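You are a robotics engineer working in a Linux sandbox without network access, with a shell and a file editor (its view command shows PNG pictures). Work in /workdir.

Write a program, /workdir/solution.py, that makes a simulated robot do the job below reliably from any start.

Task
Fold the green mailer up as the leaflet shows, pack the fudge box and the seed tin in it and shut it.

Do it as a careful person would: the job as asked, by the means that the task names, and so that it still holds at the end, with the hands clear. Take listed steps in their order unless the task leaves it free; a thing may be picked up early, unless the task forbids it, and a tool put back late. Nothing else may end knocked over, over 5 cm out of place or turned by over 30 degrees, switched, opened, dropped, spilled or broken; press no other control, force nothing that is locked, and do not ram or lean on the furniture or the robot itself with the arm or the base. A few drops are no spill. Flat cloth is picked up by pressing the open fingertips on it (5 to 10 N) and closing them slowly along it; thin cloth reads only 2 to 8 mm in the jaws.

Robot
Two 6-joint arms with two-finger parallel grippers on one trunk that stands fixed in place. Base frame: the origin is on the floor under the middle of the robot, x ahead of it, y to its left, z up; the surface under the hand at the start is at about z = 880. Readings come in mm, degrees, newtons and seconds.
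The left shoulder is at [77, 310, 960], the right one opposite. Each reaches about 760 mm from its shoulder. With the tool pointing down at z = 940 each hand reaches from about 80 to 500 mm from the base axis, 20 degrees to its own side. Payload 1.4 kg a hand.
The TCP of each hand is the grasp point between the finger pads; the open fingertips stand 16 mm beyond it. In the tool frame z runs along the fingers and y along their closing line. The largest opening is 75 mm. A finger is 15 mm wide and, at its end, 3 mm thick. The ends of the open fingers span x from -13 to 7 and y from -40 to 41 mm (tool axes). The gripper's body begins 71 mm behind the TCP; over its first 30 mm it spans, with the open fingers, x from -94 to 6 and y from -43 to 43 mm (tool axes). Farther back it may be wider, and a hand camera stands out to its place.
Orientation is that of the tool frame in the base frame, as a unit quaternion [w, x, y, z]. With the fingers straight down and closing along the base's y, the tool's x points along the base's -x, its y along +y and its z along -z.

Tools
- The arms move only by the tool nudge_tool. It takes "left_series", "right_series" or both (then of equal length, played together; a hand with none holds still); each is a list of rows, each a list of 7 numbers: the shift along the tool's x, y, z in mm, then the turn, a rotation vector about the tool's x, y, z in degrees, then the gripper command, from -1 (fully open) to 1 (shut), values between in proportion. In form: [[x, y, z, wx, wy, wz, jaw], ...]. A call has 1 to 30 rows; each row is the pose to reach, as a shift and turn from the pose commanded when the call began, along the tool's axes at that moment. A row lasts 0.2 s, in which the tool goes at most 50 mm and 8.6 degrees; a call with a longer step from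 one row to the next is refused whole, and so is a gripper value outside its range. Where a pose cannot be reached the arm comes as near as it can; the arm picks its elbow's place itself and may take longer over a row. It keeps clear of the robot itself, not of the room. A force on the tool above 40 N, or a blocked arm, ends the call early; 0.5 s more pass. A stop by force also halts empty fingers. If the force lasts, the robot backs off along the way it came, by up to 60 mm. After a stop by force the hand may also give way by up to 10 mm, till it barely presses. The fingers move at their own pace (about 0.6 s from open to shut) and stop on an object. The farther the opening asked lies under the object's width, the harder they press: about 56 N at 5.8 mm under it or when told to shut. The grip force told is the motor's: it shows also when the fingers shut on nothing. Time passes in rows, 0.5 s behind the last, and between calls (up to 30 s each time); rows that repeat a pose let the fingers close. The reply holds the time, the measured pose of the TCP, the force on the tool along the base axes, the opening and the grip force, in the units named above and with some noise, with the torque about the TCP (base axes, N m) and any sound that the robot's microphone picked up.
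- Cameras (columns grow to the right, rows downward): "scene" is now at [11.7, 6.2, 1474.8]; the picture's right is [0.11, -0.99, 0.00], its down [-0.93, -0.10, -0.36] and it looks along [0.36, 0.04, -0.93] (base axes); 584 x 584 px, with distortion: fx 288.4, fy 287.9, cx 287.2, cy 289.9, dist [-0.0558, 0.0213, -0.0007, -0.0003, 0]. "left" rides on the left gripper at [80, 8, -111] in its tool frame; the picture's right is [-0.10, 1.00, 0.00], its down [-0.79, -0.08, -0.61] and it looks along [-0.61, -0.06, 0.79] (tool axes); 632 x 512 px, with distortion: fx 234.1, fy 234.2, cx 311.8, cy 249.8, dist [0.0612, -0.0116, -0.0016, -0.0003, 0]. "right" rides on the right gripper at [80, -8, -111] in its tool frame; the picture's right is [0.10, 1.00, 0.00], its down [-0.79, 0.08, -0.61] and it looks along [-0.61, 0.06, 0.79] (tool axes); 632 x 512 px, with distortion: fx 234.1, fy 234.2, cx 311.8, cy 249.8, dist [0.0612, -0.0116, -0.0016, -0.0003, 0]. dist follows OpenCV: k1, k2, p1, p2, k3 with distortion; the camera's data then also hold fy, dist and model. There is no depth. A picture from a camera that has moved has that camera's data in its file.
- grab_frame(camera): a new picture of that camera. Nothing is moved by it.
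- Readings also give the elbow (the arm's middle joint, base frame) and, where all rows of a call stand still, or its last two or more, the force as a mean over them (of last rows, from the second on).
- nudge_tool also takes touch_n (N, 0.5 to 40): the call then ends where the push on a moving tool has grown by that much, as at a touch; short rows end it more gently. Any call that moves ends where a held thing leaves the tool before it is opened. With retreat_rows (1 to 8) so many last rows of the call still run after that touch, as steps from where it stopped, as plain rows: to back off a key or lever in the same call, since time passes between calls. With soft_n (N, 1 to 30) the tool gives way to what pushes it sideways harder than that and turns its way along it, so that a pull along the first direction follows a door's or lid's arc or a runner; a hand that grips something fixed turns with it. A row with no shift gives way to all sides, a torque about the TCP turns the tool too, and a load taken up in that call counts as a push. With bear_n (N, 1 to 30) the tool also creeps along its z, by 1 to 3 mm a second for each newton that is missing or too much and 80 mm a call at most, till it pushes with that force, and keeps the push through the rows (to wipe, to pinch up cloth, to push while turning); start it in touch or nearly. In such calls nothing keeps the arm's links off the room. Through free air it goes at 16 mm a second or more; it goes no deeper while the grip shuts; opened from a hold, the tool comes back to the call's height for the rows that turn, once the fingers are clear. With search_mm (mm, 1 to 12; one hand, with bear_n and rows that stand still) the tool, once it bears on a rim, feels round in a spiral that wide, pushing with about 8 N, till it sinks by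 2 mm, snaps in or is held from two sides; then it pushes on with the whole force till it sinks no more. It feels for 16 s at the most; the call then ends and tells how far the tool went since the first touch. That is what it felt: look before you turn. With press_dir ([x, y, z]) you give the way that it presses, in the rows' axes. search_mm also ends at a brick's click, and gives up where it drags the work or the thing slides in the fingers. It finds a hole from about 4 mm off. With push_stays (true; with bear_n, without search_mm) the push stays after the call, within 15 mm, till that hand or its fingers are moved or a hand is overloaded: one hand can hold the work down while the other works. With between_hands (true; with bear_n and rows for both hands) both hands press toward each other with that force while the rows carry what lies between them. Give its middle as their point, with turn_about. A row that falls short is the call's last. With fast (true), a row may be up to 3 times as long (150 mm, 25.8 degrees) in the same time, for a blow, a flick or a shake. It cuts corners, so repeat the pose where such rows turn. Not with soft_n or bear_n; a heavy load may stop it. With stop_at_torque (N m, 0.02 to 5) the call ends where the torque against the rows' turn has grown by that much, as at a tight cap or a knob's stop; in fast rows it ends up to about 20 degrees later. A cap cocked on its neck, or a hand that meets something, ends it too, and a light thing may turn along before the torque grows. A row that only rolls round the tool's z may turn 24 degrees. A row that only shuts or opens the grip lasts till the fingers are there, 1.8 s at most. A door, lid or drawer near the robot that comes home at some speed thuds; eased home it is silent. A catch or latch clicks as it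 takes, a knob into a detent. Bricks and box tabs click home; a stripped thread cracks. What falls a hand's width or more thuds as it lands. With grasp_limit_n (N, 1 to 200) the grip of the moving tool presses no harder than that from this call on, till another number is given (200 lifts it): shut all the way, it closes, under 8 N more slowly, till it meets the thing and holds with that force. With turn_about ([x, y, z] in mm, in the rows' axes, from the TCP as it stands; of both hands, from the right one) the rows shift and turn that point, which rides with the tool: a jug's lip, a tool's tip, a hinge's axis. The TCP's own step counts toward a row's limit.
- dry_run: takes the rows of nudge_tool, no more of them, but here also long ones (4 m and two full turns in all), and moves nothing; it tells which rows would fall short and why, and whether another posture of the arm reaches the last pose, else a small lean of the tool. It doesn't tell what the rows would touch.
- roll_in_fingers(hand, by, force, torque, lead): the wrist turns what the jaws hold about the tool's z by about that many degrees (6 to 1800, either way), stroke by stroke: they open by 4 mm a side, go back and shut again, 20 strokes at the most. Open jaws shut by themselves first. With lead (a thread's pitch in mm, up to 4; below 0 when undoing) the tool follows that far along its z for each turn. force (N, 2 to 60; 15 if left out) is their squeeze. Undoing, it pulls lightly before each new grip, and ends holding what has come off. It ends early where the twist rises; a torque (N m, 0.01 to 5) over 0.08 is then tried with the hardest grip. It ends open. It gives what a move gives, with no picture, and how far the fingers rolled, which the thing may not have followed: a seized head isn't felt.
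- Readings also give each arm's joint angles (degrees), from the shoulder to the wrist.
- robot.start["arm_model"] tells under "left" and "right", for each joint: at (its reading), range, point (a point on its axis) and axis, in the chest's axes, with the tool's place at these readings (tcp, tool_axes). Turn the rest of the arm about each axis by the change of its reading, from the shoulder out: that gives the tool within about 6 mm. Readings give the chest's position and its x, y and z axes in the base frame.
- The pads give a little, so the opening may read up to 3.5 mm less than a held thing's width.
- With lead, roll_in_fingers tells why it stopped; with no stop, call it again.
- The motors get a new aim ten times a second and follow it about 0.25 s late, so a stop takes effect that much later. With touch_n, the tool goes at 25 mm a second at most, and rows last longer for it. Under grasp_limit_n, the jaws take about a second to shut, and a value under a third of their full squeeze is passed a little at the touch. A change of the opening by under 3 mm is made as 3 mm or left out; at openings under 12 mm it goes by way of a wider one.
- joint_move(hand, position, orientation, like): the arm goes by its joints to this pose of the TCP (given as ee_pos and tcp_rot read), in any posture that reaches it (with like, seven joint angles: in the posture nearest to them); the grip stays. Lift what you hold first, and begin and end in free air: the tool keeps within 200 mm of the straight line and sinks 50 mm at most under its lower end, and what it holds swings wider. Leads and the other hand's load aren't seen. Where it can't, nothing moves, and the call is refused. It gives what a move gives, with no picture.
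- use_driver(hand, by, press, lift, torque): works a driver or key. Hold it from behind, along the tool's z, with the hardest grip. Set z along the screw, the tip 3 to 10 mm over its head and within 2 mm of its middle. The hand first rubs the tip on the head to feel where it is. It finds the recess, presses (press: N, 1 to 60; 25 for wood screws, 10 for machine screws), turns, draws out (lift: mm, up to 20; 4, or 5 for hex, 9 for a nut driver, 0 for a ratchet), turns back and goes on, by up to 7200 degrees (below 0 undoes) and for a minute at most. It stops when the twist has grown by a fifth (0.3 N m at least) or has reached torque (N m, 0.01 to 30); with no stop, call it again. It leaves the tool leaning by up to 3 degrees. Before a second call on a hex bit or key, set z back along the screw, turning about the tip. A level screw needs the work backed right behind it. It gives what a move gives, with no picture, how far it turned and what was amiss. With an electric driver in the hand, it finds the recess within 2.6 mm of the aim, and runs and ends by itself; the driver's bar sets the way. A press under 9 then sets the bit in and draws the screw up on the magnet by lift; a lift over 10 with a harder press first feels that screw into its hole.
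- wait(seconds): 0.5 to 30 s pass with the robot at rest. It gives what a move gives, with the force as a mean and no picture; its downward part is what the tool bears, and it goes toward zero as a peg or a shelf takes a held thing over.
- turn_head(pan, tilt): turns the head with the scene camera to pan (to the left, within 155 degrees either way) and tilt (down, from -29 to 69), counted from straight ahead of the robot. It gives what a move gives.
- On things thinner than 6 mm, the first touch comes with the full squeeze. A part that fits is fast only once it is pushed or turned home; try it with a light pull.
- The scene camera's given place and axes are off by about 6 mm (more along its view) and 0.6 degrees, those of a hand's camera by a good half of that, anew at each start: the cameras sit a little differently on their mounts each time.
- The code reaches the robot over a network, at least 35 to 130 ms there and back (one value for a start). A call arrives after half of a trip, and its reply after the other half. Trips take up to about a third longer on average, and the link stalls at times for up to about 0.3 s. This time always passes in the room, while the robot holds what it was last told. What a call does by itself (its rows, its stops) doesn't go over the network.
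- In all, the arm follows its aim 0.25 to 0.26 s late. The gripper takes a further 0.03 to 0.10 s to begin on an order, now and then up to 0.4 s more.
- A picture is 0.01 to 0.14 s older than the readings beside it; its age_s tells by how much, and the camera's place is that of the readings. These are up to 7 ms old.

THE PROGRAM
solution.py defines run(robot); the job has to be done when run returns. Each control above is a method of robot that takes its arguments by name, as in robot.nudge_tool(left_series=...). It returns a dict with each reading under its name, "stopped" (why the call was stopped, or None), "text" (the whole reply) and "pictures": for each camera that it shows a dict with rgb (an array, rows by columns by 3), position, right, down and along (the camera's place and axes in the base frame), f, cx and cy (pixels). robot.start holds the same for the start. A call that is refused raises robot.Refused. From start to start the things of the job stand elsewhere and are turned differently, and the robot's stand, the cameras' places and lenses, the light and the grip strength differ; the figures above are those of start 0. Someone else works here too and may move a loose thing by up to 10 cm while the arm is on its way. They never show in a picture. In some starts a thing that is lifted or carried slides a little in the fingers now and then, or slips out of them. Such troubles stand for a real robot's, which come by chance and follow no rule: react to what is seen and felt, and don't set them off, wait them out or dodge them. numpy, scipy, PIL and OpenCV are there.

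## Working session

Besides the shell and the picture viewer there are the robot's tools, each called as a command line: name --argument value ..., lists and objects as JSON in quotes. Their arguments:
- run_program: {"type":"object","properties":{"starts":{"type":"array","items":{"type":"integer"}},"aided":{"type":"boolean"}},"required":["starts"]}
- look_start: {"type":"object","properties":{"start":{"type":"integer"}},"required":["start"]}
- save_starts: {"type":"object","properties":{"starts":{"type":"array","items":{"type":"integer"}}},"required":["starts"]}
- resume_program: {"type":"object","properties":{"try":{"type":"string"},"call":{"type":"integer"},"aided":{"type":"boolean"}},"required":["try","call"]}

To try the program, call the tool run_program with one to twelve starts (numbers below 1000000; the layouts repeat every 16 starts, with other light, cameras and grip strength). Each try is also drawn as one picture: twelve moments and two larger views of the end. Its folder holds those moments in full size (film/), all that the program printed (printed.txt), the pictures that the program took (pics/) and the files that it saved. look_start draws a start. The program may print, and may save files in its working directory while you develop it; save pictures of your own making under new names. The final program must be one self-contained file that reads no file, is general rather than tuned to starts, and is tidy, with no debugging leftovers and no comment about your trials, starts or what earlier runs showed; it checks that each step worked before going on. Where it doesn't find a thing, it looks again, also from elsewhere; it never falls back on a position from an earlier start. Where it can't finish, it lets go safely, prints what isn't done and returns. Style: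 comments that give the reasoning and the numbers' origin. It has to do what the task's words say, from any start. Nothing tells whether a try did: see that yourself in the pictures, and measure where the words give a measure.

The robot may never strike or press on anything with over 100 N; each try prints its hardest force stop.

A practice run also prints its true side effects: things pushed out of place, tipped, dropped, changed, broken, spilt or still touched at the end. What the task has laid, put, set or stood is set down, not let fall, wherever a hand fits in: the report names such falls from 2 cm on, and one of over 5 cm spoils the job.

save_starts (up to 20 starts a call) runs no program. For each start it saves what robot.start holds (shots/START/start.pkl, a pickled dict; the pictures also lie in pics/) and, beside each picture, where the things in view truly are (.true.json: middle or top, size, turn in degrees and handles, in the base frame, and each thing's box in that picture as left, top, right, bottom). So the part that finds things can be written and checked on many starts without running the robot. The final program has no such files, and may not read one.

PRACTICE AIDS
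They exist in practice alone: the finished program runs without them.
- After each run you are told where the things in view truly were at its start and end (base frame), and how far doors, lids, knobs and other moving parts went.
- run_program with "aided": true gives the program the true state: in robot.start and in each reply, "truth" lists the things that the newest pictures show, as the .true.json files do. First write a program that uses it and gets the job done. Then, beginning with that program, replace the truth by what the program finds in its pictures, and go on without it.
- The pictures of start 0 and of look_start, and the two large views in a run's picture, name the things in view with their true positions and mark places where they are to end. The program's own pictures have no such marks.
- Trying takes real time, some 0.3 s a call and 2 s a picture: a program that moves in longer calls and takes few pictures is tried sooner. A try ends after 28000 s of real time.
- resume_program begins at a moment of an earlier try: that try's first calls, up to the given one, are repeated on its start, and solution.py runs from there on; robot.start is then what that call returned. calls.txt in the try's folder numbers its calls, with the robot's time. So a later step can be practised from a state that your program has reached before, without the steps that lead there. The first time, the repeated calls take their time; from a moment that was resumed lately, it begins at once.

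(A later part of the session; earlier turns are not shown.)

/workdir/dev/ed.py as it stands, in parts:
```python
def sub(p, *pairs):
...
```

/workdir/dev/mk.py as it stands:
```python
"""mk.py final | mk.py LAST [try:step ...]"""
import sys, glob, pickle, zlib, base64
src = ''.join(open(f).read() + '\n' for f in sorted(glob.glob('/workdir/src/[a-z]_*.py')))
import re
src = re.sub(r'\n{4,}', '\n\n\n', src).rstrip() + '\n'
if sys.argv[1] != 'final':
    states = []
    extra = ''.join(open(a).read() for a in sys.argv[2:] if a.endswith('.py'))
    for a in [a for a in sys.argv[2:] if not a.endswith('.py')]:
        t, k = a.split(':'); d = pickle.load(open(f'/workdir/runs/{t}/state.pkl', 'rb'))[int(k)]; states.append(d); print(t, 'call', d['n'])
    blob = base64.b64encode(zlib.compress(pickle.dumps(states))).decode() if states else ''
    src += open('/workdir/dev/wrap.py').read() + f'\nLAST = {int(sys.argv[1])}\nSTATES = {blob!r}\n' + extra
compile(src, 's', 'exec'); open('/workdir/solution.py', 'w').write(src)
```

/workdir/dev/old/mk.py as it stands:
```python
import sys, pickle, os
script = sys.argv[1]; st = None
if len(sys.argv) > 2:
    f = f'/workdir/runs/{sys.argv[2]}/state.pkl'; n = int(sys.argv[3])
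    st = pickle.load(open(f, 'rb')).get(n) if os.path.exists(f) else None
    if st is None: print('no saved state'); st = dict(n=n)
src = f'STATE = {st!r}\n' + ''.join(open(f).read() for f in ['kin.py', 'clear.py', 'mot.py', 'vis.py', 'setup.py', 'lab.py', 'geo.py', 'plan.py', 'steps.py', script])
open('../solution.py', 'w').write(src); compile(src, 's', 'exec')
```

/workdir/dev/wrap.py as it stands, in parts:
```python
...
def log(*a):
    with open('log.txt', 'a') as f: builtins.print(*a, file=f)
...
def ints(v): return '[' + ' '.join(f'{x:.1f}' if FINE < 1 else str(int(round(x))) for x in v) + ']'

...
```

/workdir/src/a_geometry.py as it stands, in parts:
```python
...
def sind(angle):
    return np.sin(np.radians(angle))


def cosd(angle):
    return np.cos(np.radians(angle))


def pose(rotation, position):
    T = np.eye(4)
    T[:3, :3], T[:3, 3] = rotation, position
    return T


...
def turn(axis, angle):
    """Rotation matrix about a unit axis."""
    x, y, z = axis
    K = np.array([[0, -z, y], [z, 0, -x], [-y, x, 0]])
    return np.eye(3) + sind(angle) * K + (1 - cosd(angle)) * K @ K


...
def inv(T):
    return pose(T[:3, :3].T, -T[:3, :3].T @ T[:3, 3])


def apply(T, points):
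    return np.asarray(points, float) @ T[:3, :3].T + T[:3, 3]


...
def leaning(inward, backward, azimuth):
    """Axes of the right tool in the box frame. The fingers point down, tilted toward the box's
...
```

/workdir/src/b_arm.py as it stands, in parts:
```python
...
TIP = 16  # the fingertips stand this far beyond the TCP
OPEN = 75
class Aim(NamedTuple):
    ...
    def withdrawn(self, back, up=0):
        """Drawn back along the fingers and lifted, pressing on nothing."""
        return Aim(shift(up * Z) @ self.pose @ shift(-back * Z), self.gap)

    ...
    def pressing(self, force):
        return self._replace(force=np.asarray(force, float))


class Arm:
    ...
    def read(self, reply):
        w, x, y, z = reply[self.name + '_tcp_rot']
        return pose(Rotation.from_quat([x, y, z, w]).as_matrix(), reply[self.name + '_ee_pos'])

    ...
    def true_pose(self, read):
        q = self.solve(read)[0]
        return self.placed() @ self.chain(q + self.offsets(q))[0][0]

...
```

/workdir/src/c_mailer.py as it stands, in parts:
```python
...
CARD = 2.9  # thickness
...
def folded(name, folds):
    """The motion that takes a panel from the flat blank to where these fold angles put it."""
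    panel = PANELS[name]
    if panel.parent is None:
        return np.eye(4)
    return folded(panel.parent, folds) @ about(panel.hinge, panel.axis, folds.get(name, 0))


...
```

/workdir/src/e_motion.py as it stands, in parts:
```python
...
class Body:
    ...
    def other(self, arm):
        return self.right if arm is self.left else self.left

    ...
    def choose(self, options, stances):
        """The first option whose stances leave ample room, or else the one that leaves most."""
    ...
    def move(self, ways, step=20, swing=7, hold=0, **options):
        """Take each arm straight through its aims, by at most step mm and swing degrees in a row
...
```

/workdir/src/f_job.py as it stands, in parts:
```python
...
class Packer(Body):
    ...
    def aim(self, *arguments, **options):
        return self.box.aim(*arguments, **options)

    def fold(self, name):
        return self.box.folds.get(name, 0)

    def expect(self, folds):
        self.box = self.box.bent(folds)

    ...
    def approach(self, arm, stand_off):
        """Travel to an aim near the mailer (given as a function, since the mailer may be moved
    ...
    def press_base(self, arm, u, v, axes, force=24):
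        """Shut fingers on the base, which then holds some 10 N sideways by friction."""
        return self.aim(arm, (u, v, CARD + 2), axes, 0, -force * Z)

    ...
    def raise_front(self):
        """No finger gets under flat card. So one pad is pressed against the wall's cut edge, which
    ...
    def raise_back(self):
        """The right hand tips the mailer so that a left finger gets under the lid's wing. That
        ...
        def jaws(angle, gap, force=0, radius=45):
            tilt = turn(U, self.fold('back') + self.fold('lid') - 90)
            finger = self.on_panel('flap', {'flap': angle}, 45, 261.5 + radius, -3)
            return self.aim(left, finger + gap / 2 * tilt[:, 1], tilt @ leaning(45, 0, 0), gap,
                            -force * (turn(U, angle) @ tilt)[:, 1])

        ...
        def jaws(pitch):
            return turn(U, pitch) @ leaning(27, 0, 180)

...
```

View /workdir/start0/pics/000_scene.png

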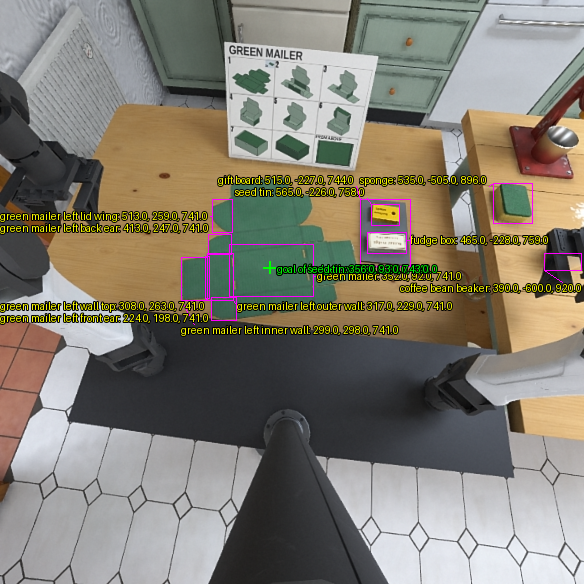

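```bash
cd /workdir; cat dev/old/e10.py; cat dev/steps.py | head -90; dev/lg runs/049_start0 200 | tail -70; cat dev/opt.py dev/core.py
```

```text
def run(robot):
    b = Bot(robot); M = mailer(b)
    def P(z, x, p, y=0): return M @ ftip(tool(z, x), p, y)
    zl = [0.7, -0.3, -1]
    def H(F): return loaded('left', P(zl, [-1., 0, 0], [20, 45, 1]), M[:3, :3] @ F, apply(M, [20, 45, 1]))
    b.go(left=[P(zl, [-1., 0, 0], [30, 20, 12]), P(zl, [-1., 0, 0], [20, 45, 12]), H([0, 0, -5]), H([0, 0, -25])]); b.say('hold', M)
    for lean, pre in ((6, 7), (6, 10), (6, 13)):
        zr, xr = [0, sind(lean), -cosd(lean)], [1., 0, 0]
        def Q(v, z, F=(0, 0, 0)): return loaded('right', P(zr, xr, [24, v, z], 37.5), M[:3, :3] @ F, apply(M, [24, v, z]))
        say = lambda l: b.say(l, M, ['right'], 37.5)
        b.go(right=[Q(-133, 15), Q(-133, 0), Q(-133, -6)], step=15); say(f'down {lean}')
        z0 = where(b, 'right', M, 37.5)[2]
        b.go(right=[Q(-128, z0, [0, 2, -4]), Q(-128, z0, [0, pre, -6])], left=[H([0, -pre / 3, -25])], step=6); say('edge'); b.say('', M, ['left'])
        for a in (1, 3, 5, 7, 10, 13, 17, 22, 28):
            b.go(right=[Q(-128 + 64 * (1 - cosd(a)), z0 + 64 * sind(a), [0, pre, 0])], step=6); say('up')
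            if where(b, 'right', M, 37.5)[1] > -120 + 64 * (1 - cosd(a)): break
        if b.ang.get('front wall', 0) > 8: break
        b.go(right=[Q(-133, 30)], left=[H([0, 0, -25])]); M = mailer(b)
    b.snap('right')

PINCH = (28, 3, 180); SPOT = [75, -68, 30]
def pinch(b, h, M, other={}):
    H = Side(h, M)
    swing(b, **{h: (H([105, -71, 88], PINCH), J(40))}, **other)
    b.go(**{h: [H(SPOT, PINCH), H(SPOT, PINCH, w=0)]}, step=25, hold=2); b.say('pinched', M, [h])
EARS = {('left', 1): (30, 22, -15), ('left', -1): (35, 0, -15), ('right', 1): (45, 25, 150), ('right', -1): (40, 0, 195)}
def ear_pose(H, sg, th, wall, r=50, off=7, F=0.):
    d = np.array([cosd(th), -sg * sind(th), 0]); n = np.array([sind(th), sg * cosd(th), 0]); T = about([0, sg * 66.5, 1.5], U, sg * (wall - 90))
    return H(apply(T, np.array([105, sg * 66.5, 20]) + r * d + off * n), EARS[H.h, sg], -F * T[:3, :3] @ n)
def ears(b, h, M, hold=7, bw=73):
    H = Side(h, M)
    swing(b, **{h: (H([215, 30, 50], EARS[h, 1]), 1)})
    for sg in (1, -1):
        E = lambda t, *a, **k: ear_pose(H, sg, t, bw if sg > 0 else 88, *a, **k)
        b.go(**{h: [E(-18, 88), E(-18)] + [E(t, F=1 + t / 160) for t in range(5, 166, 20)]}, step=45, turn=8, hold=hold); b.say('ear', M, [h])
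        b.go(**{h: [E(t) for t in (135, 105, 75)] + [H([190, -20, 45], EARS[h, -1])]}, step=45, turn=8); b.say('released', M, [h])
def ear_grip(h, M, wall, ear, r=44, up=0., lean=38, out=0.):
    c = 'L' if h == 'left' else 'R'; s = -SIDE[h]; F = frames({'back': wall, 'back ear ' + c: ear})['back ear ' + c]
    R = tool([-s * sind(lean), -cosd(lean), 0], np.array([s, 0, 0.]))
    return M @ pose(np.eye(3), [0, 0, 1.45]) @ F @ back(ftip(R, [s * (105 + r), 66.5 + 44, out]), up)
class Wall:
    def __init__(s, h, M): s.H = Side(h, M)
    def one(s, c, lam, F=(0, 0), w=0.): return s.H([c[0], -15, c[1]], rotv(V, -lam) @ orient(0, 12, -90), [F[0], 0, F[1]], w=w)
    def jaws(s, I, O, F):
        I, O = np.array(I, float), np.array(O, float)
        return s.one((I + O) / 2, np.degrees(np.arctan2(I[1] - O[1], O[0] - I[0])), F, np.linalg.norm(I - O))
def raise_side(b, h, M, roll=7, z=6, press=8, lean=10):
    W = Wall(h, M); o = OTHER[h]
    A = b.at(o); A[2, 3] += 1; A0 = A; A = M @ about([0, -66.5, 1.5], U, lean) @ inv(M) @ A
    swing(b, **{h: W.one((268, z + 30), 52)})
    b.go(**{h: [W.one((265, z), 52)], o: [M @ about([108 * SIDE[h], 0, 0], V, roll * SIDE[h]) @ inv(M) @ A]}, step=30, hold=1); b.say('rolled', M)
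    b.go(**{h: [W.one((222, z), 52)]})
    arc = lambda t, r=112: (108.4 + r * cosd(t) + 4 * sind(t), 1.5 + r * sind(t) - 4 * cosd(t))
    b.go(**{o: [loaded(o, A, [0, 0, -press], A[:3, 3])], h: [W.one(arc(t), 52 - max(t - 70, 0) / 4, (-sind(t), cosd(t))) for t in (12 + z / 3, 28, 42, 56, 70, 85, 98)]}, step=30); b.say('side up', M, [h])
    b.go(**{h: [W.jaws((73, 100), (118, 56), (-1.5, -1))], o: [loaded(o, M @ about([0, -66.5, 1.5], U, -0.4 * lean) @ inv(M) @ A0, [0, 0, -5], A[:3, 3])]}, step=12); b.say('half', M, [h])
def roll_over(b, h, M):
    W = Wall(h, M)
    b.go(**{h: [W.jaws(I, O, F) for I, O, F in (((58, 76), (111, 43), (0, -2)), ((55, 58), (111, 33), (0, -2)))]}, step=16); b.say('over', M, [h])
    b.go(**{h: [W.jaws(I, O, F) for I, O, F in (((57, 38), (111, 22), (0, -1)), ((72, 17), (111, 13), (0, 0)))] + [W.one((99, 10), -2, w=30)]}, step=16, hold=1); b.say('down', M, [h])
    b.go(**{h: [W.one((102, 10), 0, w=0)]}, hold=3); b.say('squeezed', M, [h])
    b.go(**{h: [W.one((105, 11), 0, w=0)] * 2 + [W.one((105, 9), 0, (0, -11), w=0)]}, step=6, hold=1, grasp_limit_n=7); b.say('pressed', M, [h])
    b.go(**{h: [W.one((105, 8), 0, w=30), W.one((105, 25), 0, w=30)]}, step=10, hold=1, grasp_limit_n=200); b.say('opened', M, [h])
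def lift(T, d): return pose(np.eye(3), [0, 0, d]) @ T
def pack(b, h, M, name, u):
    t = b.truth[name]; R = orient(0, 28, -90); load = [(x, 0, 12 - 0.5 * x, 32) for x in (-30, 0, 30)]
    G = max((flat_pose(*t['centre'][:2], t['yaw'] + f - 90, t['foot_top_z'][0]) @ ftip(R, [0, 0, 5]) for f in (0, 180)), key=lambda T: ik(h, T)[1])
    travel(b, h, (back(G, 40, 30), -1)); b.snap(h)
    b.go(**{h: [lift(G, 25), G]}, step=25, hold=1); b.say('at item', hands=[h]); print('   wanted', apply(G, [0, 0, 16]))
    b.go(**{h: [(G, 1)]}, grasp_limit_n=9); b.say('gripped', hands=[h]); print(b.r[h + '_finger_force'])
    b.go(**{h: [lift(G, 60)]}, step=30); b.snap(h)
    G = M @ ftip(R, [u, 2, 3 + 6])
    travel(b, h, lift(G, 75), load); b.snap(h)
    b.go(**{h: [lift(G, 15), lift(G, -1)]}, step=20, hold=1); b.say('set', M, [h])
    b.go(**{h: [(lift(G, -1), J(63))] * 2}, grasp_limit_n=200)
    b.go(**{h: [back(G, 20, 50)]}, step=30); b.snap(h); b.say('packed', M, [h]); print(apply(inv(mailer(b)), b.truth[name]['centre']), b.truth[name]['yaw'], b.truth[name]['tilt'])
def onlid(a, s, d, lid=0): return apply(frames({'back': 89, 'lid': lid})['lid'], [-a, 131.5 + s, d]) * [-1, 1, 1] + [0, 0, 1.45]
def onflap(a, lid, flap, d, off): return apply(frames({'back': 89, 'lid': lid, 'flap': flap})['flap'], [a, 261.5 + d, -off]) + [0, 0, 1.45]
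def pinch_flap(b, h, M):
    H = Side(h, M); G = H(onflap(60, 0, 0, 25, 0), (50, 0, 0))
    travel(b, h, (back(G, 60), J(50))); b.go(**{h: [G, (G, 1)]}, step=25, hold=2); b.say('flap pinched', M, [h])
FORK = {'right': (75, 30, 190), 'left': (55, 10, 0)}
def fork(b, h, M):
    H = Side(h, M); o = FORK[h]; G = lambda a, d, w=62: H(onlid(a, 62, d), o, w=w)
    travel(b, h, G(175, -48))
    b.go(**{h: [G(140, -48), G(130, -10), G(100, 8)]}, step=18); b.say('wing 90', M, [h])
    b.go(**{h: [G(68, 8)]}, step=12); b.say('wing 135', M, [h])
    b.go(**{h: [G(68, 2, 0)]}, hold=3); b.say('wing flat', M, [h])
def straddle(H, lid, flap, lu, r=40, az=180):
    A, B = onlid(0, 130 - r, -1.5, lid), onflap(0, lid, flap, r, 1.5)
    return H((A + B) / 2, rotv(U, lid + flap / 2 - 90) @ orient(lu, 0, az), w=np.linalg.norm(A - B))
def on_lid(H, lid, lv, lu, w, s=90, off=0, F=None, az=180):
    return H(onlid(0, s, -1.5 - off, lid) - w / 2 * np.array([0, cosd(lv), sind(lv)]), rotv(U, lv) @ orient(lu, 0, az), F, w=w)
def on_corner(H, lid, flap, lu, w, off=0, F=None, d=14):
    lv = 15 - lid / 4
    return H(onflap(0, lid, flap, d, 1.5) + [0, w / 2 * cosd(lv), off + w / 2 * sind(lv)], rotv(U, lv) @ orient(lu, 0, 180), F, w=w)
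runs/049_start0
[29 38] travel:816<approach l[-0.1 44.8 49.3] d[0.1 0.2 0.6] F[-2.7 -4.1 1.6] w0.0 M[352 92 741]-76
   look 32 approach moved[ 0.1 -0.9  0.2] err[ 0.4 -1.   0.8] 4s
[33 40] experiment:1562 l[-7.7 39.6 -0.9] d[7.7 5.4 5.8] F[-3.6 -0.8 27.8] w0.0
[34 43] travel:816<approach r[40.1 -102.7 52.6] d[-0.1 0.0 -0.4] F[2.1 -1.6 0.9] w75.0
   look 37 approach moved[-2.7 -0.8 -0.2] err[-2.4 -1.8  0.6] 5s
-- 28 180 6 7.5
[38 45] experiment:1566 r[40.7 -100.3 5.7] d[-0.7 0.6 -2.5] F[2.9 -1.4 10.0] w75.0
[39 46] experiment:1567 l[-5.4 38.2 -1.2] d[5.4 6.8 6.1] F[-1.6 3.0 24.1] w0.0 r[41.9 -88.0 6.6] d[-1.9 -5.7 -3.4] F[3.3 -7.3 4.6] w75.0
[40 47] experiment:1568 r[41.7 -87.2 9.3] d[-1.7 -6.5 -0.8] F[-1.7 -2.8 -3.9] w75.0 FR=1.4
[41 48] experiment:1568 r[41.7 -86.8 12.0] d[-1.7 -6.8 -0.1] F[0.4 -4.7 -5.9] w75.0 FR=3.8
[42 49] experiment:1568 r[39.4 -76.2 19.9] d[0.6 -17.0 -3.6] F[-0.2 0.9 -2.2] w75.0 FR=0.2
[43 50] experiment:1568 r[35.1 -63.3 30.7] d[4.9 -28.8 -8.8] F[-0.2 -1.1 -1.5] w75.0
-- 28 180 6 12
[44 51] experiment:1569 l[-4.5 40.6 -0.2] d[4.5 4.4 5.1] F[-2.5 0.1 23.8] w0.0 r[40.8 -100.4 22.0] d[-0.8 -1.8 0.9] F[-0.3 1.4 -1.6] w75.0
[45 52] experiment:1566 r[40.8 -100.1 5.4] d[-0.8 0.4 -2.2] F[2.2 -1.5 9.9] w75.0
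[46 54] experiment:1567 l[-5.1 37.3 -1.4] d[5.1 7.7 6.3] F[-1.9 2.5 24.1] w0.0 r[41.7 -85.9 7.4] d[-1.7 -7.8 -4.2] F[-0.2 -7.7 2.4] w75.0
[47 55] experiment:1568 r[41.9 -85.7 10.0] d[-1.9 -8.0 -1.5] F[-3.1 -4.3 -3.0] w75.0 FR=2.0
[48 56] experiment:1568 r[41.7 -85.8 13.5] d[-1.7 -7.8 -1.6] F[2.0 -10.1 -2.9] w75.0 FR=5.3
[49 57] experiment:1568 r[41.9 -85.3 17.8] d[-1.9 -7.8 -1.4] F[0.5 -7.8 -4.4] w75.0 M[352 92 741]-75 FR=8.6
[50 57] experiment:1568 r[37.1 -57.8 32.7] d[2.9 -34.4 -10.9] F[-0.4 1.1 -3.7] w75.0 FR=0.0
-- 28 180 15 12
[51 59] experiment:1569 l[-4.1 41.4 0.1] d[4.1 3.6 4.8] F[-1.2 1.3 20.3] w0.0 r[40.1 -100.9 21.7] d[-0.1 -1.2 1.1] F[-1.0 3.4 -2.2] w75.0
[52 60] experiment:1566 r[39.6 -101.9 11.2] d[0.4 1.1 -2.2] F[4.2 -3.2 12.8] w75.0
[53 62] experiment:1567 l[-5.2 37.7 -1.5] d[5.2 7.3 6.4] F[-1.8 3.1 25.0] w0.0 r[40.4 -87.5 13.2] d[-0.4 -7.2 -4.2] F[0.0 -7.9 4.4] w75.0 M[353 92 741]-75
[54 63] experiment:1568 r[40.2 -87.5 16.8] d[-0.2 -7.3 -2.5] F[0.2 -7.3 -4.4] w75.0 FR=2.1
[55 64] experiment:1568 r[40.1 -87.1 19.9] d[-0.1 -7.6 -2.3] F[0.6 -7.1 -3.8] w75.0 FR=4.9
[56 65] experiment:1568 r[40.2 -86.9 23.9] d[-0.2 -7.4 -1.8] F[-0.2 -8.4 -4.4] w75.0 FR=8.5
[57 65] experiment:1568 r[37.0 -59.1 43.4] d[3.0 -34.1 -15.8] F[-1.7 0.1 -2.4] w75.0 FR=0.1
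-- 8 180 6 12
[58 67] experiment:1569 l[-4.4 41.5 0.1] d[4.4 3.5 4.8] F[-1.5 0.4 22.7] w0.0 r[40.0 -100.8 28.2] d[-0.0 -2.4 0.4] F[0.7 -1.3 -0.8] w75.0
[59 68] experiment:1566 r[40.7 -100.5 3.7] d[-0.7 0.8 -2.8] F[3.6 -2.9 7.3] w75.0
[60 71] experiment:1567 l[-5.1 37.3 -1.3] d[5.1 7.7 6.2] F[-2.7 4.2 23.2] w0.0 r[41.9 -85.8 5.7] d[-1.9 -7.9 -4.8] F[-0.3 -9.5 2.8] w75.0
[61 71] experiment:1568 r[41.5 -85.6 7.7] d[-1.5 -8.1 -1.6] F[-0.7 -7.6 -3.1] w75.0 FR=1.4
[62 72] experiment:1568 r[41.5 -85.2 11.2] d[-1.5 -8.4 -1.6] F[-0.6 -8.0 -3.3] w75.0 FR=4.3
[63 73] experiment:1568 r[41.8 -84.8 15.0] d[-1.8 -8.3 -1.0] F[-1.5 -7.3 -4.6] w75.0 FR=7.6
[64 74] experiment:1568 r[41.7 -84.1 20.7] d[-1.7 -8.1 -1.1] F[-0.4 -9.8 -3.5] w75.0 FR=12.1
-- 28 180 2 12
[65 75] experiment:1569 l[-4.2 42.0 -0.2] d[4.2 3.0 5.1] F[-1.1 -1.1 25.4] w0.0 r[39.8 -100.6 19.2] d[0.2 -1.6 1.3] F[2.5 -1.2 -0.8] w75.0 FR=0.1
[66 77] experiment:1566 r[40.4 -99.5 3.2] d[-0.4 -0.0 -2.6] F[2.7 -3.3 9.1] w74.8
[67 79] experiment:1567 l[-5.2 37.6 -1.2] d[5.2 7.4 6.1] F[-3.1 2.8 24.2] w0.0 r[39.2 -85.1 4.6] d[0.8 -8.4 -4.1] F[0.9 -11.2 0.8] w75.0
[68 80] experiment:1568 r[39.1 -85.0 7.4] d[0.9 -8.5 -1.6] F[-0.6 -9.4 -3.9] w75.0 FR=2.1
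[69 80] experiment:1568 r[39.3 -84.8 11.4] d[0.7 -8.6 -2.2] F[-1.9 -9.4 -3.5] w75.0 FR=5.4
[70 81] experiment:1568 r[39.1 -84.2 15.2] d[0.9 -8.8 -1.5] F[-1.0 -9.0 -4.2] w75.0 FR=8.7
[71 82] experiment:1568 r[36.4 -57.6 28.8] d[3.6 -34.4 -9.6] F[0.2 1.1 -2.0] w75.0 FR=0.0
[72 83] experiment:1569 l[-4.6 41.1 -0.2] d[4.6 3.9 5.1] F[-2.2 1.6 23.0] w0.0 r[39.6 -100.6 20.0] d[0.4 -1.4 0.2] F[-2.9 4.2 -2.2] w75.0
exec(open('core.py').read())
class R0: start = start_of(0)
P = Packer(R0); L, R = P.arms
def parts(arm, aim):
    q, m = arm.angles_for(aim); (c,), r = arm.balls(q, aim.gap)
    return m, self_clearance(c, r, (np.zeros((1, 3)), 0)).min(), (c[:, 2] - r)[8:].min() - 740, c, r, q
def to_box(arm, aim, box, first=8):
    c, r = parts(arm, aim)[3:5]
    return (cKDTree(box.cloud()).query(c[first:])[0] - r[first:]).min()
import glob, json, pickle, time, os
from PIL import Image
for f in sorted(glob.glob('/workdir/src/[a-z]_*.py')): exec(compile(open(f).read(), f, 'exec'))
np.set_printoptions(precision=1, suppress=True, linewidth=220)
def pic(path):
    d = json.load(open(path[:-4] + '.json')); d['rgb'] = np.array(Image.open(path).convert('RGB')); return d
def start_of(st): return pickle.load(open(f'/workdir/shots/{st}/start.pkl', 'rb'))
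NAMES = {'front wall': 'front', 'back wall': 'back', 'lid': 'lid', 'tuck flap': 'flap'}
for w in ('left', 'right'):
    NAMES.update({f'{w} {k}': f'{w} {k}' for k in ('front ear', 'back ear', 'outer wall', 'wall top', 'inner wall')}); NAMES[f'{w} lid wing'] = f'{w} wing'
def overlay(view, box, path=None):
    im = cv2.resize(view.rgb.astype(np.uint8), None, fx=2, fy=2, interpolation=cv2.INTER_CUBIC)
    for F, p in zip(box.frames(), PANELS.values()):
        cv2.polylines(im, [np.round((view.project(apply(F, p.rim)) * 2 + .5) * 8).astype(np.int32)], True, (255, 255, 255), 1, cv2.LINE_AA, 3)
    for q in view.outline(box, 3)[2]: cv2.circle(im, tuple(np.round(q * 2 + .5).astype(int).tolist()), 2, (255, 0, 255), -1)
    if path: Image.fromarray(im).save(path)
    return im
```

```bash
cd /workdir/dev; cat > x1.py <<'EOF'

FINE = 0.3
def experiment(s):
    arm, holder = s.right, s.left
    def on_arc(lean, azimuth, pitch, angle, force, off=0, drop=0):
        pad = apply(folded('front', {'front': angle}), (40, -131, 0)); jaws = turn(U, pitch)
        tip = pad + OPEN / 2 * jaws[:, 1] + [0, -off, (7 if azimuth else 13) * sind(lean) - drop]
        return s.aim(arm, tip, jaws @ leaning(lean, 0, azimuth), OPEN, force * V)
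    hold = lambda f=0: s.aim(holder, (0, 45, CARD + 2), leaning(30, 5, -90), 0, (0, -f, -24))
    s.approach(holder, lambda: hold().withdrawn(0, 45)); s.move({holder: [hold().withdrawn(0, 3), hold()]})
    s.approach(arm, lambda: on_arc(28, 180, 6, 0, 0, 9, -45))
    for lean, az, pitch, f, drop in ((28, 180, 6, 12, 7), (28, 180, 6, 17, 7), (40, 180, 6, 17, 7), (18, 180, 6, 14, 7), (4, 180, 6, 12, 7), (28, 180, 20, 14, 7)):
        A = lambda *a, **k: on_arc(lean, az, pitch, *a, **k)
        s.move({arm: [A(0, 0, 8, -8), A(0, 0, 5, 4)]}, step=15)
        s.move({arm: [A(0, 2, drop=drop - 2), A(0, f, drop=drop)], holder: [hold(f / 2)]}, step=12, hold=1)
        z = lambda: apply(inv(s.box.pose) @ arm.true_pose(arm.read(s.reply)), TIP * Z)
        out = f'** {lean} {az} {pitch} {f}: z0={z()} F={s.box.pose[:3, :3].T @ s.reply["right_force"]}'
        for k in range(5):
            s.move({arm: [A(11, f, drop=1)]}, step=10, hold=2 * (k > 0))
            a = s.robot.ang['front']; out += f' | {a:.1f} {z()[2] - 64.5 * sind(a):.1f}'
            if a < 3: break
        log(out)
        s.move({arm: [A(11, 0, 10)], holder: [hold()]}, step=20)
EOF
python3 mk.py 0 048_start0:0 x1.py
```

```text
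048_start0 call 28
```

resume_program --try "048_start0" --call 28 --aided true

```text
start 0: the program ran to its end; ended at 93 s after 46 calls; force stops 0; side effects: gift box is still touched; picture: runs/050_start0/film.png
truly, at the start (base frame, mm): green mailer middle [352.0, 92.0, 741.0], turned -76.0 degrees; fudge box middle [465.0, -228.0, 759.0], turned 94.0 degrees; green mailer inside top [356.0, 93.0, 743.0], turned -76.0 degrees; seed tin middle [565.0, -226.0, 758.0], turned 87.0 degrees; coffee bean beaker middle [390.0, -600.0, 920.0], turned 90.0 degrees; sponge middle [535.0, -505.0, 896.0]; green mailer left inner wall middle [299.0, 298.0, 741.0], turned to 0.0 degrees (shut 90.0, open 0.0); green mailer left wall top middle [308.0, 263.0, 741.0], turned to 0.0 degrees (shut 90.0, open 0.0); green mailer left outer wall middle [317.0, 229.0, 741.0], turned to 0.0 degrees (shut 90.0, open 0.0); green mailer left back ear middle [413.0, 247.0, 741.0], turned to 0.0 degrees (shut 90.0, open 0.0); green mailer left front ear middle [224.0, 198.0, 741.0], turned to -0.0 degrees (shut 90.0, open 0.0); green mailer left lid wing middle [513.0, 259.0, 741.0], turned to 0.0 degrees (shut 90.0, open 0.0); gift board middle [515.0, -227.0, 744.0], turned 91.0 degrees
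truly, at the end (base frame, mm): green mailer middle [358.0, 92.0, 741.0], turned -73.0 degrees; fudge box middle [465.0, -228.0, 759.0], turned 94.0 degrees; green mailer inside top [362.0, 94.0, 743.0], turned -73.0 degrees; seed tin middle [565.0, -226.0, 758.0], turned 87.0 degrees; green mailer front wall middle [264.0, 64.0, 742.0], turned to 0.2 degrees (shut 90.0, open 0.0); green mailer back wall middle [453.0, 121.0, 742.0], turned to 0.0 degrees (shut 90.0, open 0.0); green mailer right front ear middle [304.0, -65.0, 742.0], turned to 0.0 degrees (shut 90.0, open 0.0); green mailer left outer wall middle [317.0, 227.0, 742.0], turned to 0.0 degrees (shut 90.0, open 0.0); green mailer left back ear middle [413.0, 250.0, 742.0], turned to 0.1 degrees (shut 90.0, open 0.0); green mailer right outer wall middle [399.0, -42.0, 742.0], turned to 0.0 degrees (shut 90.0, open 0.0); green mailer lid middle [546.0, 149.0, 742.0], turned to -0.0 degrees (shut 90.0, open 0.0); green mailer right back ear middle [491.0, -8.0, 742.0], turned to 0.0 degrees (shut 90.0, open 0.0); green mailer left wall top middle [307.0, 262.0, 742.0], turned to 0.0 degrees (shut 90.0, open 0.0); green mailer left front ear middle [226.0, 193.0, 742.0], turned to 0.0 degrees (shut 90.0, open 0.0); green mailer right wall top middle [410.0, -77.0, 742.0], turned to -0.0 degrees (shut 90.0, open 0.0); green mailer left lid wing middle [512.0, 266.0, 742.0], turned to 0.0 degrees (shut 90.0, open 0.0)
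truly, parts that move: green mailer left inner wall turns from 90 (shut) to 0 (open) degrees: 0 at the start, 0 to 0 on the way, 0 at the end; green mailer left wall top turns from 90 (shut) to 0 (open) degrees: 0 at the start, 0 to 0 on the way, 0 at the end; green mailer left outer wall turns from 90 (shut) to 0 (open) degrees: 0 at the start, 0 to 0 on the way, 0 at the end; green mailer left back ear turns from 90 (shut) to 0 (open) degrees: 0 at the start, 0 to 0.1 on the way, 0.1 at the end; green mailer left front ear turns from 90 (shut) to 0 (open) degrees: -0 at the start, -0 to -0 on the way, 0 at the end; green mailer left lid wing turns from 90 (shut) to 0 (open) degrees: 0 at the start, 0 to 0 on the way, 0 at the end; green mailer right inner wall turns from 90 (shut) to 0 (open) degrees: 0 at the start, 0 to 0 on the way, 0 at the end; green mailer right front ear turns from 90 (shut) to 0 (open) degrees: -0 at the start, -0 to -0 on the way, 0 at the end
```

```bash
cd /workdir; dev/lg | grep -E '^\*\*|FAIL|>>'
```

```text
** 28 180 6 12: z0=[ 42.3 -87.    6.1] F=[  4.5 -10.3   9.4] | 10.3 7.9 | 10.3 7.9 | 10.4 7.9 | 10.5 7.8 | 10.5 7.9
** 28 180 6 17: z0=[ 42.5 -85.5   6.7] F=[  5.6 -15.9  11.4] | 9.9 8.9 | 9.9 9.1 | 9.9 9.1 | 10.0 9.1 | 10.1 9.0
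** 40 180 6 17: z0=[ 41.  -81.6   8.5] F=[  5.7 -15.2   7.7] | 10.5 10.3 | 10.6 10.1 | 10.6 10.2 | 10.7 10.1 | 10.7 10.1
** 18 180 6 14: z0=[ 41.4 -79.2   7.3] F=[  2.8 -12.8   5.7] | 11.0 8.6 | 11.2 8.4 | 11.2 8.4 | 11.3 8.4 | 11.4 8.4
** 4 180 6 12: z0=[ 41.3 -79.9   5.6] F=[ 2.9 -9.9  5.7] | 0.2 25.3
   >> right hand out of reach, approached as far as the arm can: row 2 (row 2: the arm would meet the robot's body; short by 1.0 mm and 4.0 degrees)
FAILED <run_path>.Trouble: a hand fell short of its aim ['experiment:1567', 'move:787', 'play:771']
```

```bash
cd /workdir/dev; cat ed.py; python3 - <<'EOF'
from ed import sub
sub('f', ('    def raise_front(self):', '    def raise_back(self):'), '''    def raise_front(self):
        """No finger gets under flat card. So one pad is pressed against the wall's cut edge, which
        it lifts by friction; from 50 degrees on the edge slides up the pad and the tip is behind
        it. The crease needs 5 N at the edge, which 12 N on a pad provide."""
        def on_arc(arm, u, lean, azimuth, yaw, angle, force=12, off=0, drop=0):
            radius = np.interp(angle, [40, 80], [64.5, 53])
            gap = np.interp(angle, [70, 110], [OPEN, 22])
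            pad = apply(folded('front', {'front': angle}), (u, -66.5 - radius, 0))
            # A leaning finger stands on its corner; 6 degrees of pitch lift the other finger.
            jaws = turn(Z, yaw) @ turn(U, 6)
            tip = pad + gap / 2 * jaws[:, 1] + [0, -off, (7 if azimuth else 13) * sind(lean) - drop]
            toward = np.array([0, sind(max(angle, 90)), cosd(max(angle, 90))])
            return self.aim(arm, tip, jaws @ leaning(lean, 0, azimuth), gap,
                            force * np.interp(angle, [25, 50], [1, 0.6]) * toward)

        def hold(how, axes):
            # Nearly in line with the push, or that would spin the blank round the holding finger.
            return self.press_base(self.other(how[0]), 40 - how[1], 45, leaning(*axes))

        def stances(option):
            how = option[0]
            return [{how[0]: on_arc(*how, *at), self.other(how[0]): hold(*option)}
                    for at in ((155,), (0, 0, 6, 5), (60,), (100,), (130,))]

        folders = [(arm, u, lean, azimuth, yaw) for yaw, lean, u, azimuth, arm
                   in product((0, 25, -25), (28, 40), (40, 80), (180, 0), self.arms[::-1])]
        how, axes = self.choose(product(folders, [(30, 5, -90), (30, -30, -135)]), stances)
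        arm, holder = how[0], self.other(how[0])
        self.approach(holder, lambda: hold(how, axes).withdrawn(0, 45))
        press = hold(how, axes)
        self.move({holder: [press.withdrawn(0, 3), press]})
        start = self.fold('front')
        self.approach(arm, lambda: on_arc(*how, start, 0, off=9, drop=-45))
        self.expect({'front': 85})
        # The card is 3 mm thick, so the finger must come along the table, which it feels for.
        for drop in range(-2, 11, 3):
            self.move({arm: [on_arc(*how, start, 0, off=7, drop=drop)]}, hold=1)
            if self.lag(arm)[2] > 2:
                break
        drop -= self.lag(arm)[2]
        self.move({arm: [on_arc(*how, start, 2, drop=drop + 4), on_arc(*how, start, drop=drop + 6)],
                   holder: [press.pressing(press.force - 5 * self.box.pose[:3, 1])]},
                  step=12, hold=1)
        self.move({arm: [on_arc(*how, angle, drop=drop) for angle in np.arange(start + 3, 62, 5)]})
        self.move({arm: [on_arc(*how, angle) for angle in np.linspace(max(start, 60), 155, 12)[1:]],
                   holder: [press]}, step=14, hold=20)
        self.move({arm: [on_arc(*how, angle, 0) for angle in (140, 120, 100, 85, 70)]
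                   + [on_arc(*how, 70, 0, drop=-40)]}, step=25)
        self.move({holder: [press.withdrawn(0, 50)]})

''')
sub('e', '''    def picture(self, camera):''', '''    def lag(self, arm):
        """How far the fingertips stand off their aim; in free air the height is good to 1 mm."""
        return apply(arm.true_pose(arm.read(self.reply)), TIP * Z) - apply(arm.aim.pose, TIP * Z)

    def picture(self, camera):''')
EOF
grep -n "def raise_back" ../src/f_job.py; python3 mk.py 1 048_start0:0 048_start5:0
```

```text
def sub(p, *pairs):
    p = '/workdir/src/' + {'a': 'a_geometry', 'b': 'b_arm', 'c': 'c_mailer', 'd': 'd_vision', 'e': 'e_motion', 'f': 'f_job'}[p] + '.py' if len(p) == 1 else p
    s = open(p).read()
    for a, b in zip(pairs[::2], pairs[1::2]):
        if isinstance(a, tuple):
            assert s.count(a[0]) == 1, (a[0], s.count(a[0]))
            i = s.index(a[0]); j = s.index(a[1], i); s = s[:i] + b + s[j:]
        else:
            assert s.count(a) == 1, (a, s.count(a)); s = s.replace(a, b)
    open(p, 'w').write(s)
244:    def raise_back(self):
048_start0 call 28
048_start5 call 28
```

resume_program --try "048_start0" --call 28 --aided true

```text
start 0: the program ran to its end; ended at 134 s after 70 calls; force stops 0; side effects: none; picture: runs/051_start0/film.png
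truly, at the start (base frame, mm): green mailer middle [352.0, 92.0, 741.0], turned -76.0 degrees; fudge box middle [465.0, -228.0, 759.0], turned 94.0 degrees; green mailer inside top [356.0, 93.0, 743.0], turned -76.0 degrees; seed tin middle [565.0, -226.0, 758.0], turned 87.0 degrees; coffee bean beaker middle [390.0, -600.0, 920.0], turned 90.0 degrees; sponge middle [535.0, -505.0, 896.0]; green mailer left inner wall middle [299.0, 298.0, 741.0], turned to 0.0 degrees (shut 90.0, open 0.0); green mailer left wall top middle [308.0, 263.0, 741.0], turned to 0.0 degrees (shut 90.0, open 0.0); green mailer left outer wall middle [317.0, 229.0, 741.0], turned to 0.0 degrees (shut 90.0, open 0.0); green mailer left back ear middle [413.0, 247.0, 741.0], turned to 0.0 degrees (shut 90.0, open 0.0); green mailer left front ear middle [224.0, 198.0, 741.0], turned to -0.0 degrees (shut 90.0, open 0.0); green mailer left lid wing middle [513.0, 259.0, 741.0], turned to 0.0 degrees (shut 90.0, open 0.0); gift board middle [515.0, -227.0, 744.0], turned 91.0 degrees
truly, at the end (base frame, mm): green mailer middle [349.0, 99.0, 742.0], turned -76.0 degrees; fudge box middle [465.0, -228.0, 759.0], turned 94.0 degrees; green mailer inside top [353.0, 100.0, 743.0], turned -76.0 degrees; seed tin middle [565.0, -226.0, 758.0], turned 87.0 degrees; green mailer left inner wall middle [296.0, 304.0, 742.0], turned to -0.0 degrees (shut 90.0, open 0.0); green mailer left wall top middle [305.0, 270.0, 742.0], turned to -0.0 degrees (shut 90.0, open 0.0); green mailer right inner wall middle [402.0, -107.0, 742.0], turned to -0.0 degrees (shut 90.0, open 0.0); green mailer right wall top middle [393.0, -73.0, 742.0], turned to -0.0 degrees (shut 90.0, open 0.0); green mailer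 left outer wall middle [314.0, 235.0, 742.0], turned to 0.0 degrees (shut 90.0, open 0.0); green mailer right outer wall middle [384.0, -38.0, 742.0], turned to 0.0 degrees (shut 90.0, open 0.0); green mailer left back ear middle [410.0, 253.0, 742.0], turned to 0.0 degrees (shut 90.0, open 0.0); green mailer right front ear middle [288.0, -56.0, 742.0], turned to 0.0 degrees (shut 90.0, open 0.0); green mailer left front ear middle [221.0, 205.0, 742.0], turned to 0.0 degrees (shut 90.0, open 0.0); green mailer right back ear middle [477.0, -8.0, 742.0], turned to 0.0 degrees (shut 90.0, open 0.0); gift board middle [515.0, -227.0, 744.0], turned 91.0 degrees; green mailer left lid wing middle [511.0, 265.0, 742.0], turned to 0.0 degrees (shut 90.0, open 0.0)
truly, parts that move: green mailer left inner wall turns from 90 (shut) to 0 (open) degrees: 0 at the start, 0 to 0 on the way, -0 at the end; green mailer left wall top turns from 90 (shut) to 0 (open) degrees: 0 at the start, 0 to 0 on the way, -0 at the end; green mailer left outer wall turns from 90 (shut) to 0 (open) degrees: 0 at the start, 0 to 0 on the way, 0 at the end; green mailer left back ear turns from 90 (shut) to 0 (open) degrees: 0 at the start, 0 to 0 on the way, 0 at the end; green mailer left front ear turns from 90 (shut) to 0 (open) degrees: -0 at the start, -0 to -0 on the way, 0 at the end; green mailer left lid wing turns from 90 (shut) to 0 (open) degrees: 0 at the start, 0 to 0 on the way, 0 at the end; green mailer right inner wall turns from 90 (shut) to 0 (open) degrees: 0 at the start, 0 to 0 on the way, -0 at the end; green mailer right front ear turns from 90 (shut) to 0 (open) degrees: -0 at the start, -0 to -0 on the way, 0 at the end
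```

```bash
cd /workdir; dev/lg
```

```text
/workdir/runs/051_start0
== 0 raise the front wall from call 28 t=35
[29 38] travel:820<approach l[0 45 51] d[0 0 -1] F[-2 -1 2] w0.0 M[352 92 741]-76
   look 32 approach moved[ 0.2 -1.1  0.1] err[ 0.5 -1.2  0.7] 6s
[33 40] raise_front:1060 l[-8 40 -1] d[8 5 6] F[-4 0 28] w0.0
[34 43] travel:820<approach r[41 -102 54] d[-1 0 -1] F[-1 0 2] w75.0
   look 37 approach moved[-2.9 -0.4 -0.2] err[-2.4 -1.6  0.6] 8s
[38 45] raise_front:1066 r[41 -101 11] d[-1 0 -1] F[2 -1 1] w75.0
[39 46] raise_front:1066 r[41 -100 8] d[-1 -1 -1] F[0 0 1] w75.0
[40 47] raise_front:1066 r[41 -100 6] d[-1 0 -2] F[3 -3 5] w75.0
[41 48] raise_front:1066 r[41 -101 5] d[-1 0 -4] F[6 -3 14] w75.0
[42 50] raise_front:1070 l[-6 37 -3] d[9 8 8] F[-3 4 26] w0.0 r[43 -92 5] d[-3 -2 -6] F[5 -10 15] w75.0
[43 53] raise_front:1073 r[37 -32 65] d[3 -29 -10] F[0 -2 0] w75.0 M[352 92 741]-75
[44 60] raise_front:1074 l[-5 41 -1] d[8 4 6] F[-5 0 27] w0.0 r[47 -2 25] d[-7 -6 4] F[1 -1 1] w21.4
[45 60] raise_front:1074 l[-5 41 -1] d[8 4 6] F[-3 0 29] w0.0 r[47 -2 25] d[-7 -6 4] F[1 -3 1] w21.4
[46 62] raise_front:1076 r[40 -50 99] d[0 1 2] F[1 0 -3] w75.0
[47 64] raise_front:1078 l[2 46 53] d[0 0 2] F[0 0 -3] w0.0 M[351 94 742]-76
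[48 67] travel:820<watch l[-194 11 169] d[0 0 0] F[1 -1 0] w75.0
[49 69] travel:820<watch r[202 -20 173] d[-1 -1 2] F[0 3 0] w75.0
   look 52 step moved[-0.2  0.6  0.1] err[-0.4 -0.5  0.6] FR=-1/0 5s
[53 72] travel:820<approach l[0 44 51] d[0 1 -1] F[-2 -3 1] w0.0
   look 56 approach moved[-0.3  0.6  0. ] err[-0.7  0.1  0.6] 5s
[57 75] raise_front:1060 l[-8 40 -1] d[8 5 6] F[-2 -1 26] w0.0 M[351 94 741]-76
[58 76] travel:820<approach r[38 -103 52] d[2 0 -1] F[1 0 2] w75.0
   look 61 approach moved[-1.4 -1.5 -0.1] err[-2.1 -1.4  0.5] 6s
[62 78] raise_front:1066 r[40 -101 9] d[0 1 -1] F[1 -2 2] w75.0
[63 79] raise_front:1066 r[40 -101 7] d[0 0 -1] F[1 0 2] w75.0
[64 80] raise_front:1066 r[40 -101 5] d[0 1 -3] F[4 -3 9] w75.0
[65 82] raise_front:1070 l[-7 38 -2] d[8 9 7] F[-5 6 26] w0.0 r[41 -87 6] d[-1 -6 -7] F[0 -6 12] w75.0
[66 86] raise_front:1073 r[38 -33 67] d[2 -29 -10] F[1 -2 -1] w75.0
[67 92] raise_front:1074 l[-6 41 -1] d[8 5 6] F[-3 -2 26] w0.0 r[46 -2 26] d[-6 -6 4] F[0 -3 1] w21.9
[68 93] raise_front:1074 l[-6 41 -1] d[8 5 6] F[-4 0 26] w0.0 r[46 -2 26] d[-6 -6 4] F[1 -2 0] w21.9
[69 95] raise_front:1076 r[39 -50 98] d[1 0 2] F[0 -1 -1] w74.6
[70 97] raise_front:1078 l[1 47 52] d[1 0 2] F[0 0 -2] w0.0 M[350 96 742]-76
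[71 100] travel:820<watch l[-195 10 168] d[0 0 1] F[1 0 -1] w75.0
[72 101] travel:820<watch r[200 -20 173] d[0 -1 2] F[3 4 0] w74.6
   look 75 step moved[-0.8  0.2  0.1] err[-0.7 -0.7  0.6] FR=-1/0 4s
[76 105] travel:820<approach l[0 43 50] d[0 2 0] F[0 0 2] w0.0
   look 79 approach moved[ 0.2  0.5 -0.1] err[-0.6 -0.2  0.5] 4s
[80 107] raise_front:1060 l[-7 40 -1] d[7 5 6] F[-3 -1 27] w0.0 M[350 96 741]-76
[81 109] travel:820<approach r[40 -104 52] d[0 1 -1] F[0 0 2] w74.6
   look 84 approach moved[-2.1 -1.4 -0.1] err[-2.6 -1.6  0.4] 5s
[85 111] raise_front:1066 r[40 -102 9] d[0 1 0] F[3 -1 1] w74.6
[86 112] raise_front:1066 r[40 -101 7] d[0 1 -1] F[1 -1 3] w74.6
[87 113] raise_front:1066 r[40 -102 5] d[0 1 -3] F[2 -1 11] w74.5
[88 115] raise_front:1070 l[-6 38 -1] d[8 9 6] F[-4 3 25] w0.0 r[42 -91 5] d[-2 -3 -6] F[5 -11 15] w75.0
[89 118] raise_front:1073 r[38 -33 68] d[2 -30 -11] F[2 -3 0] w74.6
[90 125] raise_front:1074 l[-5 42 0] d[7 5 5] F[-3 0 26] w0.0 r[47 -2 26] d[-7 -6 3] F[1 -2 1] w21.9
[91 125] raise_front:1074 l[-5 42 0] d[7 5 5] F[-3 -1 25] w0.0 r[47 -2 26] d[-7 -6 3] F[2 -3 2] w21.9
[92 127] raise_front:1076 r[39 -50 99] d[1 0 2] F[0 0 -3] w74.6
[93 129] raise_front:1078 l[1 47 53] d[1 -1 1] F[2 2 -2] w0.0 M[349 99 742]-76
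[94 132] travel:820<watch l[-195 10 167] d[1 0 2] F[-2 2 -2] w74.8
[95 134] travel:820<watch r[201 -20 173] d[0 0 1] F[0 0 -2] w74.6
   look 98 step moved[0.1 0.6 0.1] err[ 0.6 -0.7  0.5] FR=-1/0 5s
FAILED <run_path>.Trouble: it did not work in three goes ['step:906']
```

```bash
cd /workdir/dev; cat > x1.py <<'EOF'

FINE = 0.3
def experiment(s):
    arm, holder = s.right, s.left
    def on_arc(lean, azimuth, pitch, angle, force, off=0, drop=0):
        pad = apply(folded('front', {'front': angle}), (40, -131, 0)); jaws = turn(U, pitch)
        tip = pad + OPEN / 2 * jaws[:, 1] + [0, -off, (7 if azimuth else 13) * sind(lean) - drop]
        return s.aim(arm, tip, jaws @ leaning(lean, 0, azimuth), OPEN, force * V)
    hold = lambda f=0: s.aim(holder, (0, 45, CARD + 2), leaning(30, 5, -90), 0, (0, -f, -24))
    s.approach(holder, lambda: hold().withdrawn(0, 45)); s.move({holder: [hold().withdrawn(0, 3), hold()]})
    s.approach(arm, lambda: on_arc(28, 180, 6, 0, 0, 9, -45))
    for lean, az, pitch, f, drop in ((28, 180, 6, 12, 7), (28, 180, 20, 12, 7), (28, 180, 6, 17, 7)):
        A = lambda *a, **k: on_arc(lean, az, pitch, *a, **k)
        s.move({arm: [A(0, 0, 8, -8), A(0, 0, 5, 3)]}, step=15)
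        s.move({arm: [A(0, 4, drop=3), A(0, f, drop=drop)], holder: [hold(f / 2)]}, step=12, hold=1)
        z = lambda: apply(inv(s.box.pose) @ arm.true_pose(arm.read(s.reply)), TIP * Z)
        F = lambda: ints((s.box.pose[:3, :3].T @ s.reply["right_force"])[1:])
        out = f'** {lean} {az} {pitch} {f}: z0={z()} F={F()}'
        for k in (6, 11, 14, 17, 20, 24, 28, 33, 39, 46, 54, 62):
            s.move({arm: [A(k, f, drop=1)]}, step=10)
            a = s.robot.ang['front']; out += f' | {k}: {a:.1f} {z()[2] - 64.5 * sind(a):.1f} {z()[1] + 64.5 * cosd(a):.1f} {F()}'
            if a < k / 2: break
        log(out)
        s.move({arm: [A(k, 0, 10)], holder: [hold()]}, step=20)
        if a > 4: break
EOF
python3 mk.py 0 048_start0:0 x1.py
```

```text
048_start0 call 28
```

resume_program --try "048_start0" --call 28 --aided true

```text
start 0: the program ran to its end; ended at 53 s after 17 calls; force stops 0; side effects: gift box is still touched; picture: runs/052_start0/film.png
truly, at the start (base frame, mm): green mailer middle [352.0, 92.0, 741.0], turned -76.0 degrees; fudge box middle [465.0, -228.0, 759.0], turned 94.0 degrees; green mailer inside top [356.0, 93.0, 743.0], turned -76.0 degrees; seed tin middle [565.0, -226.0, 758.0], turned 87.0 degrees; coffee bean beaker middle [390.0, -600.0, 920.0], turned 90.0 degrees; sponge middle [535.0, -505.0, 896.0]; green mailer left inner wall middle [299.0, 298.0, 741.0], turned to 0.0 degrees (shut 90.0, open 0.0); green mailer left wall top middle [308.0, 263.0, 741.0], turned to 0.0 degrees (shut 90.0, open 0.0); green mailer left outer wall middle [317.0, 229.0, 741.0], turned to 0.0 degrees (shut 90.0, open 0.0); green mailer left back ear middle [413.0, 247.0, 741.0], turned to 0.0 degrees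 (shut 90.0, open 0.0); green mailer left front ear middle [224.0, 198.0, 741.0], turned to -0.0 degrees (shut 90.0, open 0.0); green mailer left lid wing middle [513.0, 259.0, 741.0], turned to 0.0 degrees (shut 90.0, open 0.0); gift board middle [515.0, -227.0, 744.0], turned 91.0 degrees
truly, at the end (base frame, mm): green mailer middle [353.0, 92.0, 741.0], turned -75.0 degrees; fudge box middle [465.0, -228.0, 759.0], turned 94.0 degrees; green mailer inside top [357.0, 93.0, 743.0], turned -75.0 degrees; seed tin middle [565.0, -226.0, 758.0], turned 87.0 degrees; green mailer front wall middle [257.0, 67.0, 742.0], turned to 0.0 degrees (shut 90.0, open 0.0); green mailer back wall middle [449.0, 117.0, 742.0], turned to 0.0 degrees (shut 90.0, open 0.0); green mailer right front ear middle [293.0, -63.0, 742.0], turned to 0.0 degrees (shut 90.0, open 0.0); green mailer left outer wall middle [317.0, 229.0, 742.0], turned to 0.0 degrees (shut 90.0, open 0.0); green mailer left back ear middle [413.0, 247.0, 742.0], turned to 0.0 degrees (shut 90.0, open 0.0); green mailer right outer wall middle [389.0, -44.0, 742.0], turned to 0.0 degrees (shut 90.0, open 0.0); green mailer lid middle [543.0, 142.0, 742.0], turned to -0.0 degrees (shut 90.0, open 0.0); green mailer right back ear middle [482.0, -13.0, 742.0], turned to 0.0 degrees (shut 90.0, open 0.0); green mailer left wall top middle [308.0, 263.0, 742.0], turned to 0.0 degrees (shut 90.0, open 0.0); green mailer right wall top middle [398.0, -79.0, 742.0], turned to -0.0 degrees (shut 90.0, open 0.0); green mailer left front ear middle [224.0, 198.0, 742.0], turned to -0.0 degrees (shut 90.0, open 0.0); green mailer left lid wing middle [513.0, 260.0, 742.0], turned to 0.0 degrees (shut 90.0, open 0.0)
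truly, parts that move: green mailer left inner wall turns from 90 (shut) to 0 (open) degrees: 0 at the start, 0 to 0 on the way, 0 at the end; green mailer left wall top turns from 90 (shut) to 0 (open) degrees: 0 at the start, 0 to 0 on the way, 0 at the end; green mailer left outer wall turns from 90 (shut) to 0 (open) degrees: 0 at the start, 0 to 0 on the way, 0 at the end; green mailer left back ear turns from 90 (shut) to 0 (open) degrees: 0 at the start, 0 to 0 on the way, 0 at the end; green mailer left front ear turns from 90 (shut) to 0 (open) degrees: -0 at the start, -0 to -0 on the way, -0 at the end; green mailer left lid wing turns from 90 (shut) to 0 (open) degrees: 0 at the start, 0 to 0 on the way, 0 at the end; green mailer right inner wall turns from 90 (shut) to 0 (open) degrees: 0 at the start, 0 to 0 on the way, 0 at the end; green mailer right front ear turns from 90 (shut) to 0 (open) degrees: -0 at the start, -0 to -0 on the way, 0 at the end
```

```bash
cd /workdir; dev/lg "" 900 | grep -E '^\*\*|FAIL|>>'
```

```text
** 28 180 6 12: z0=[ 41.4 -86.8   6.5] F=[-8.3 8.0] | 6: 5.4 8.0 -21.6 [-8.5 -3.9] | 11: 9.9 8.1 -21.8 [-7.0 -5.1] | 14: 12.4 8.7 -21.2 [-10.8 -2.6] | 17: 0.0 39.9 17.8 [-1.6 -1.7]
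   >> right hand out of reach, approached as far as the arm can: row 3 (row 3: the arm would meet the robot's body; short by 2.0 mm and 4.0 degrees)
FAILED <run_path>.Trouble: a hand fell short of its aim ['experiment:1579', 'move:791', 'play:775']
```

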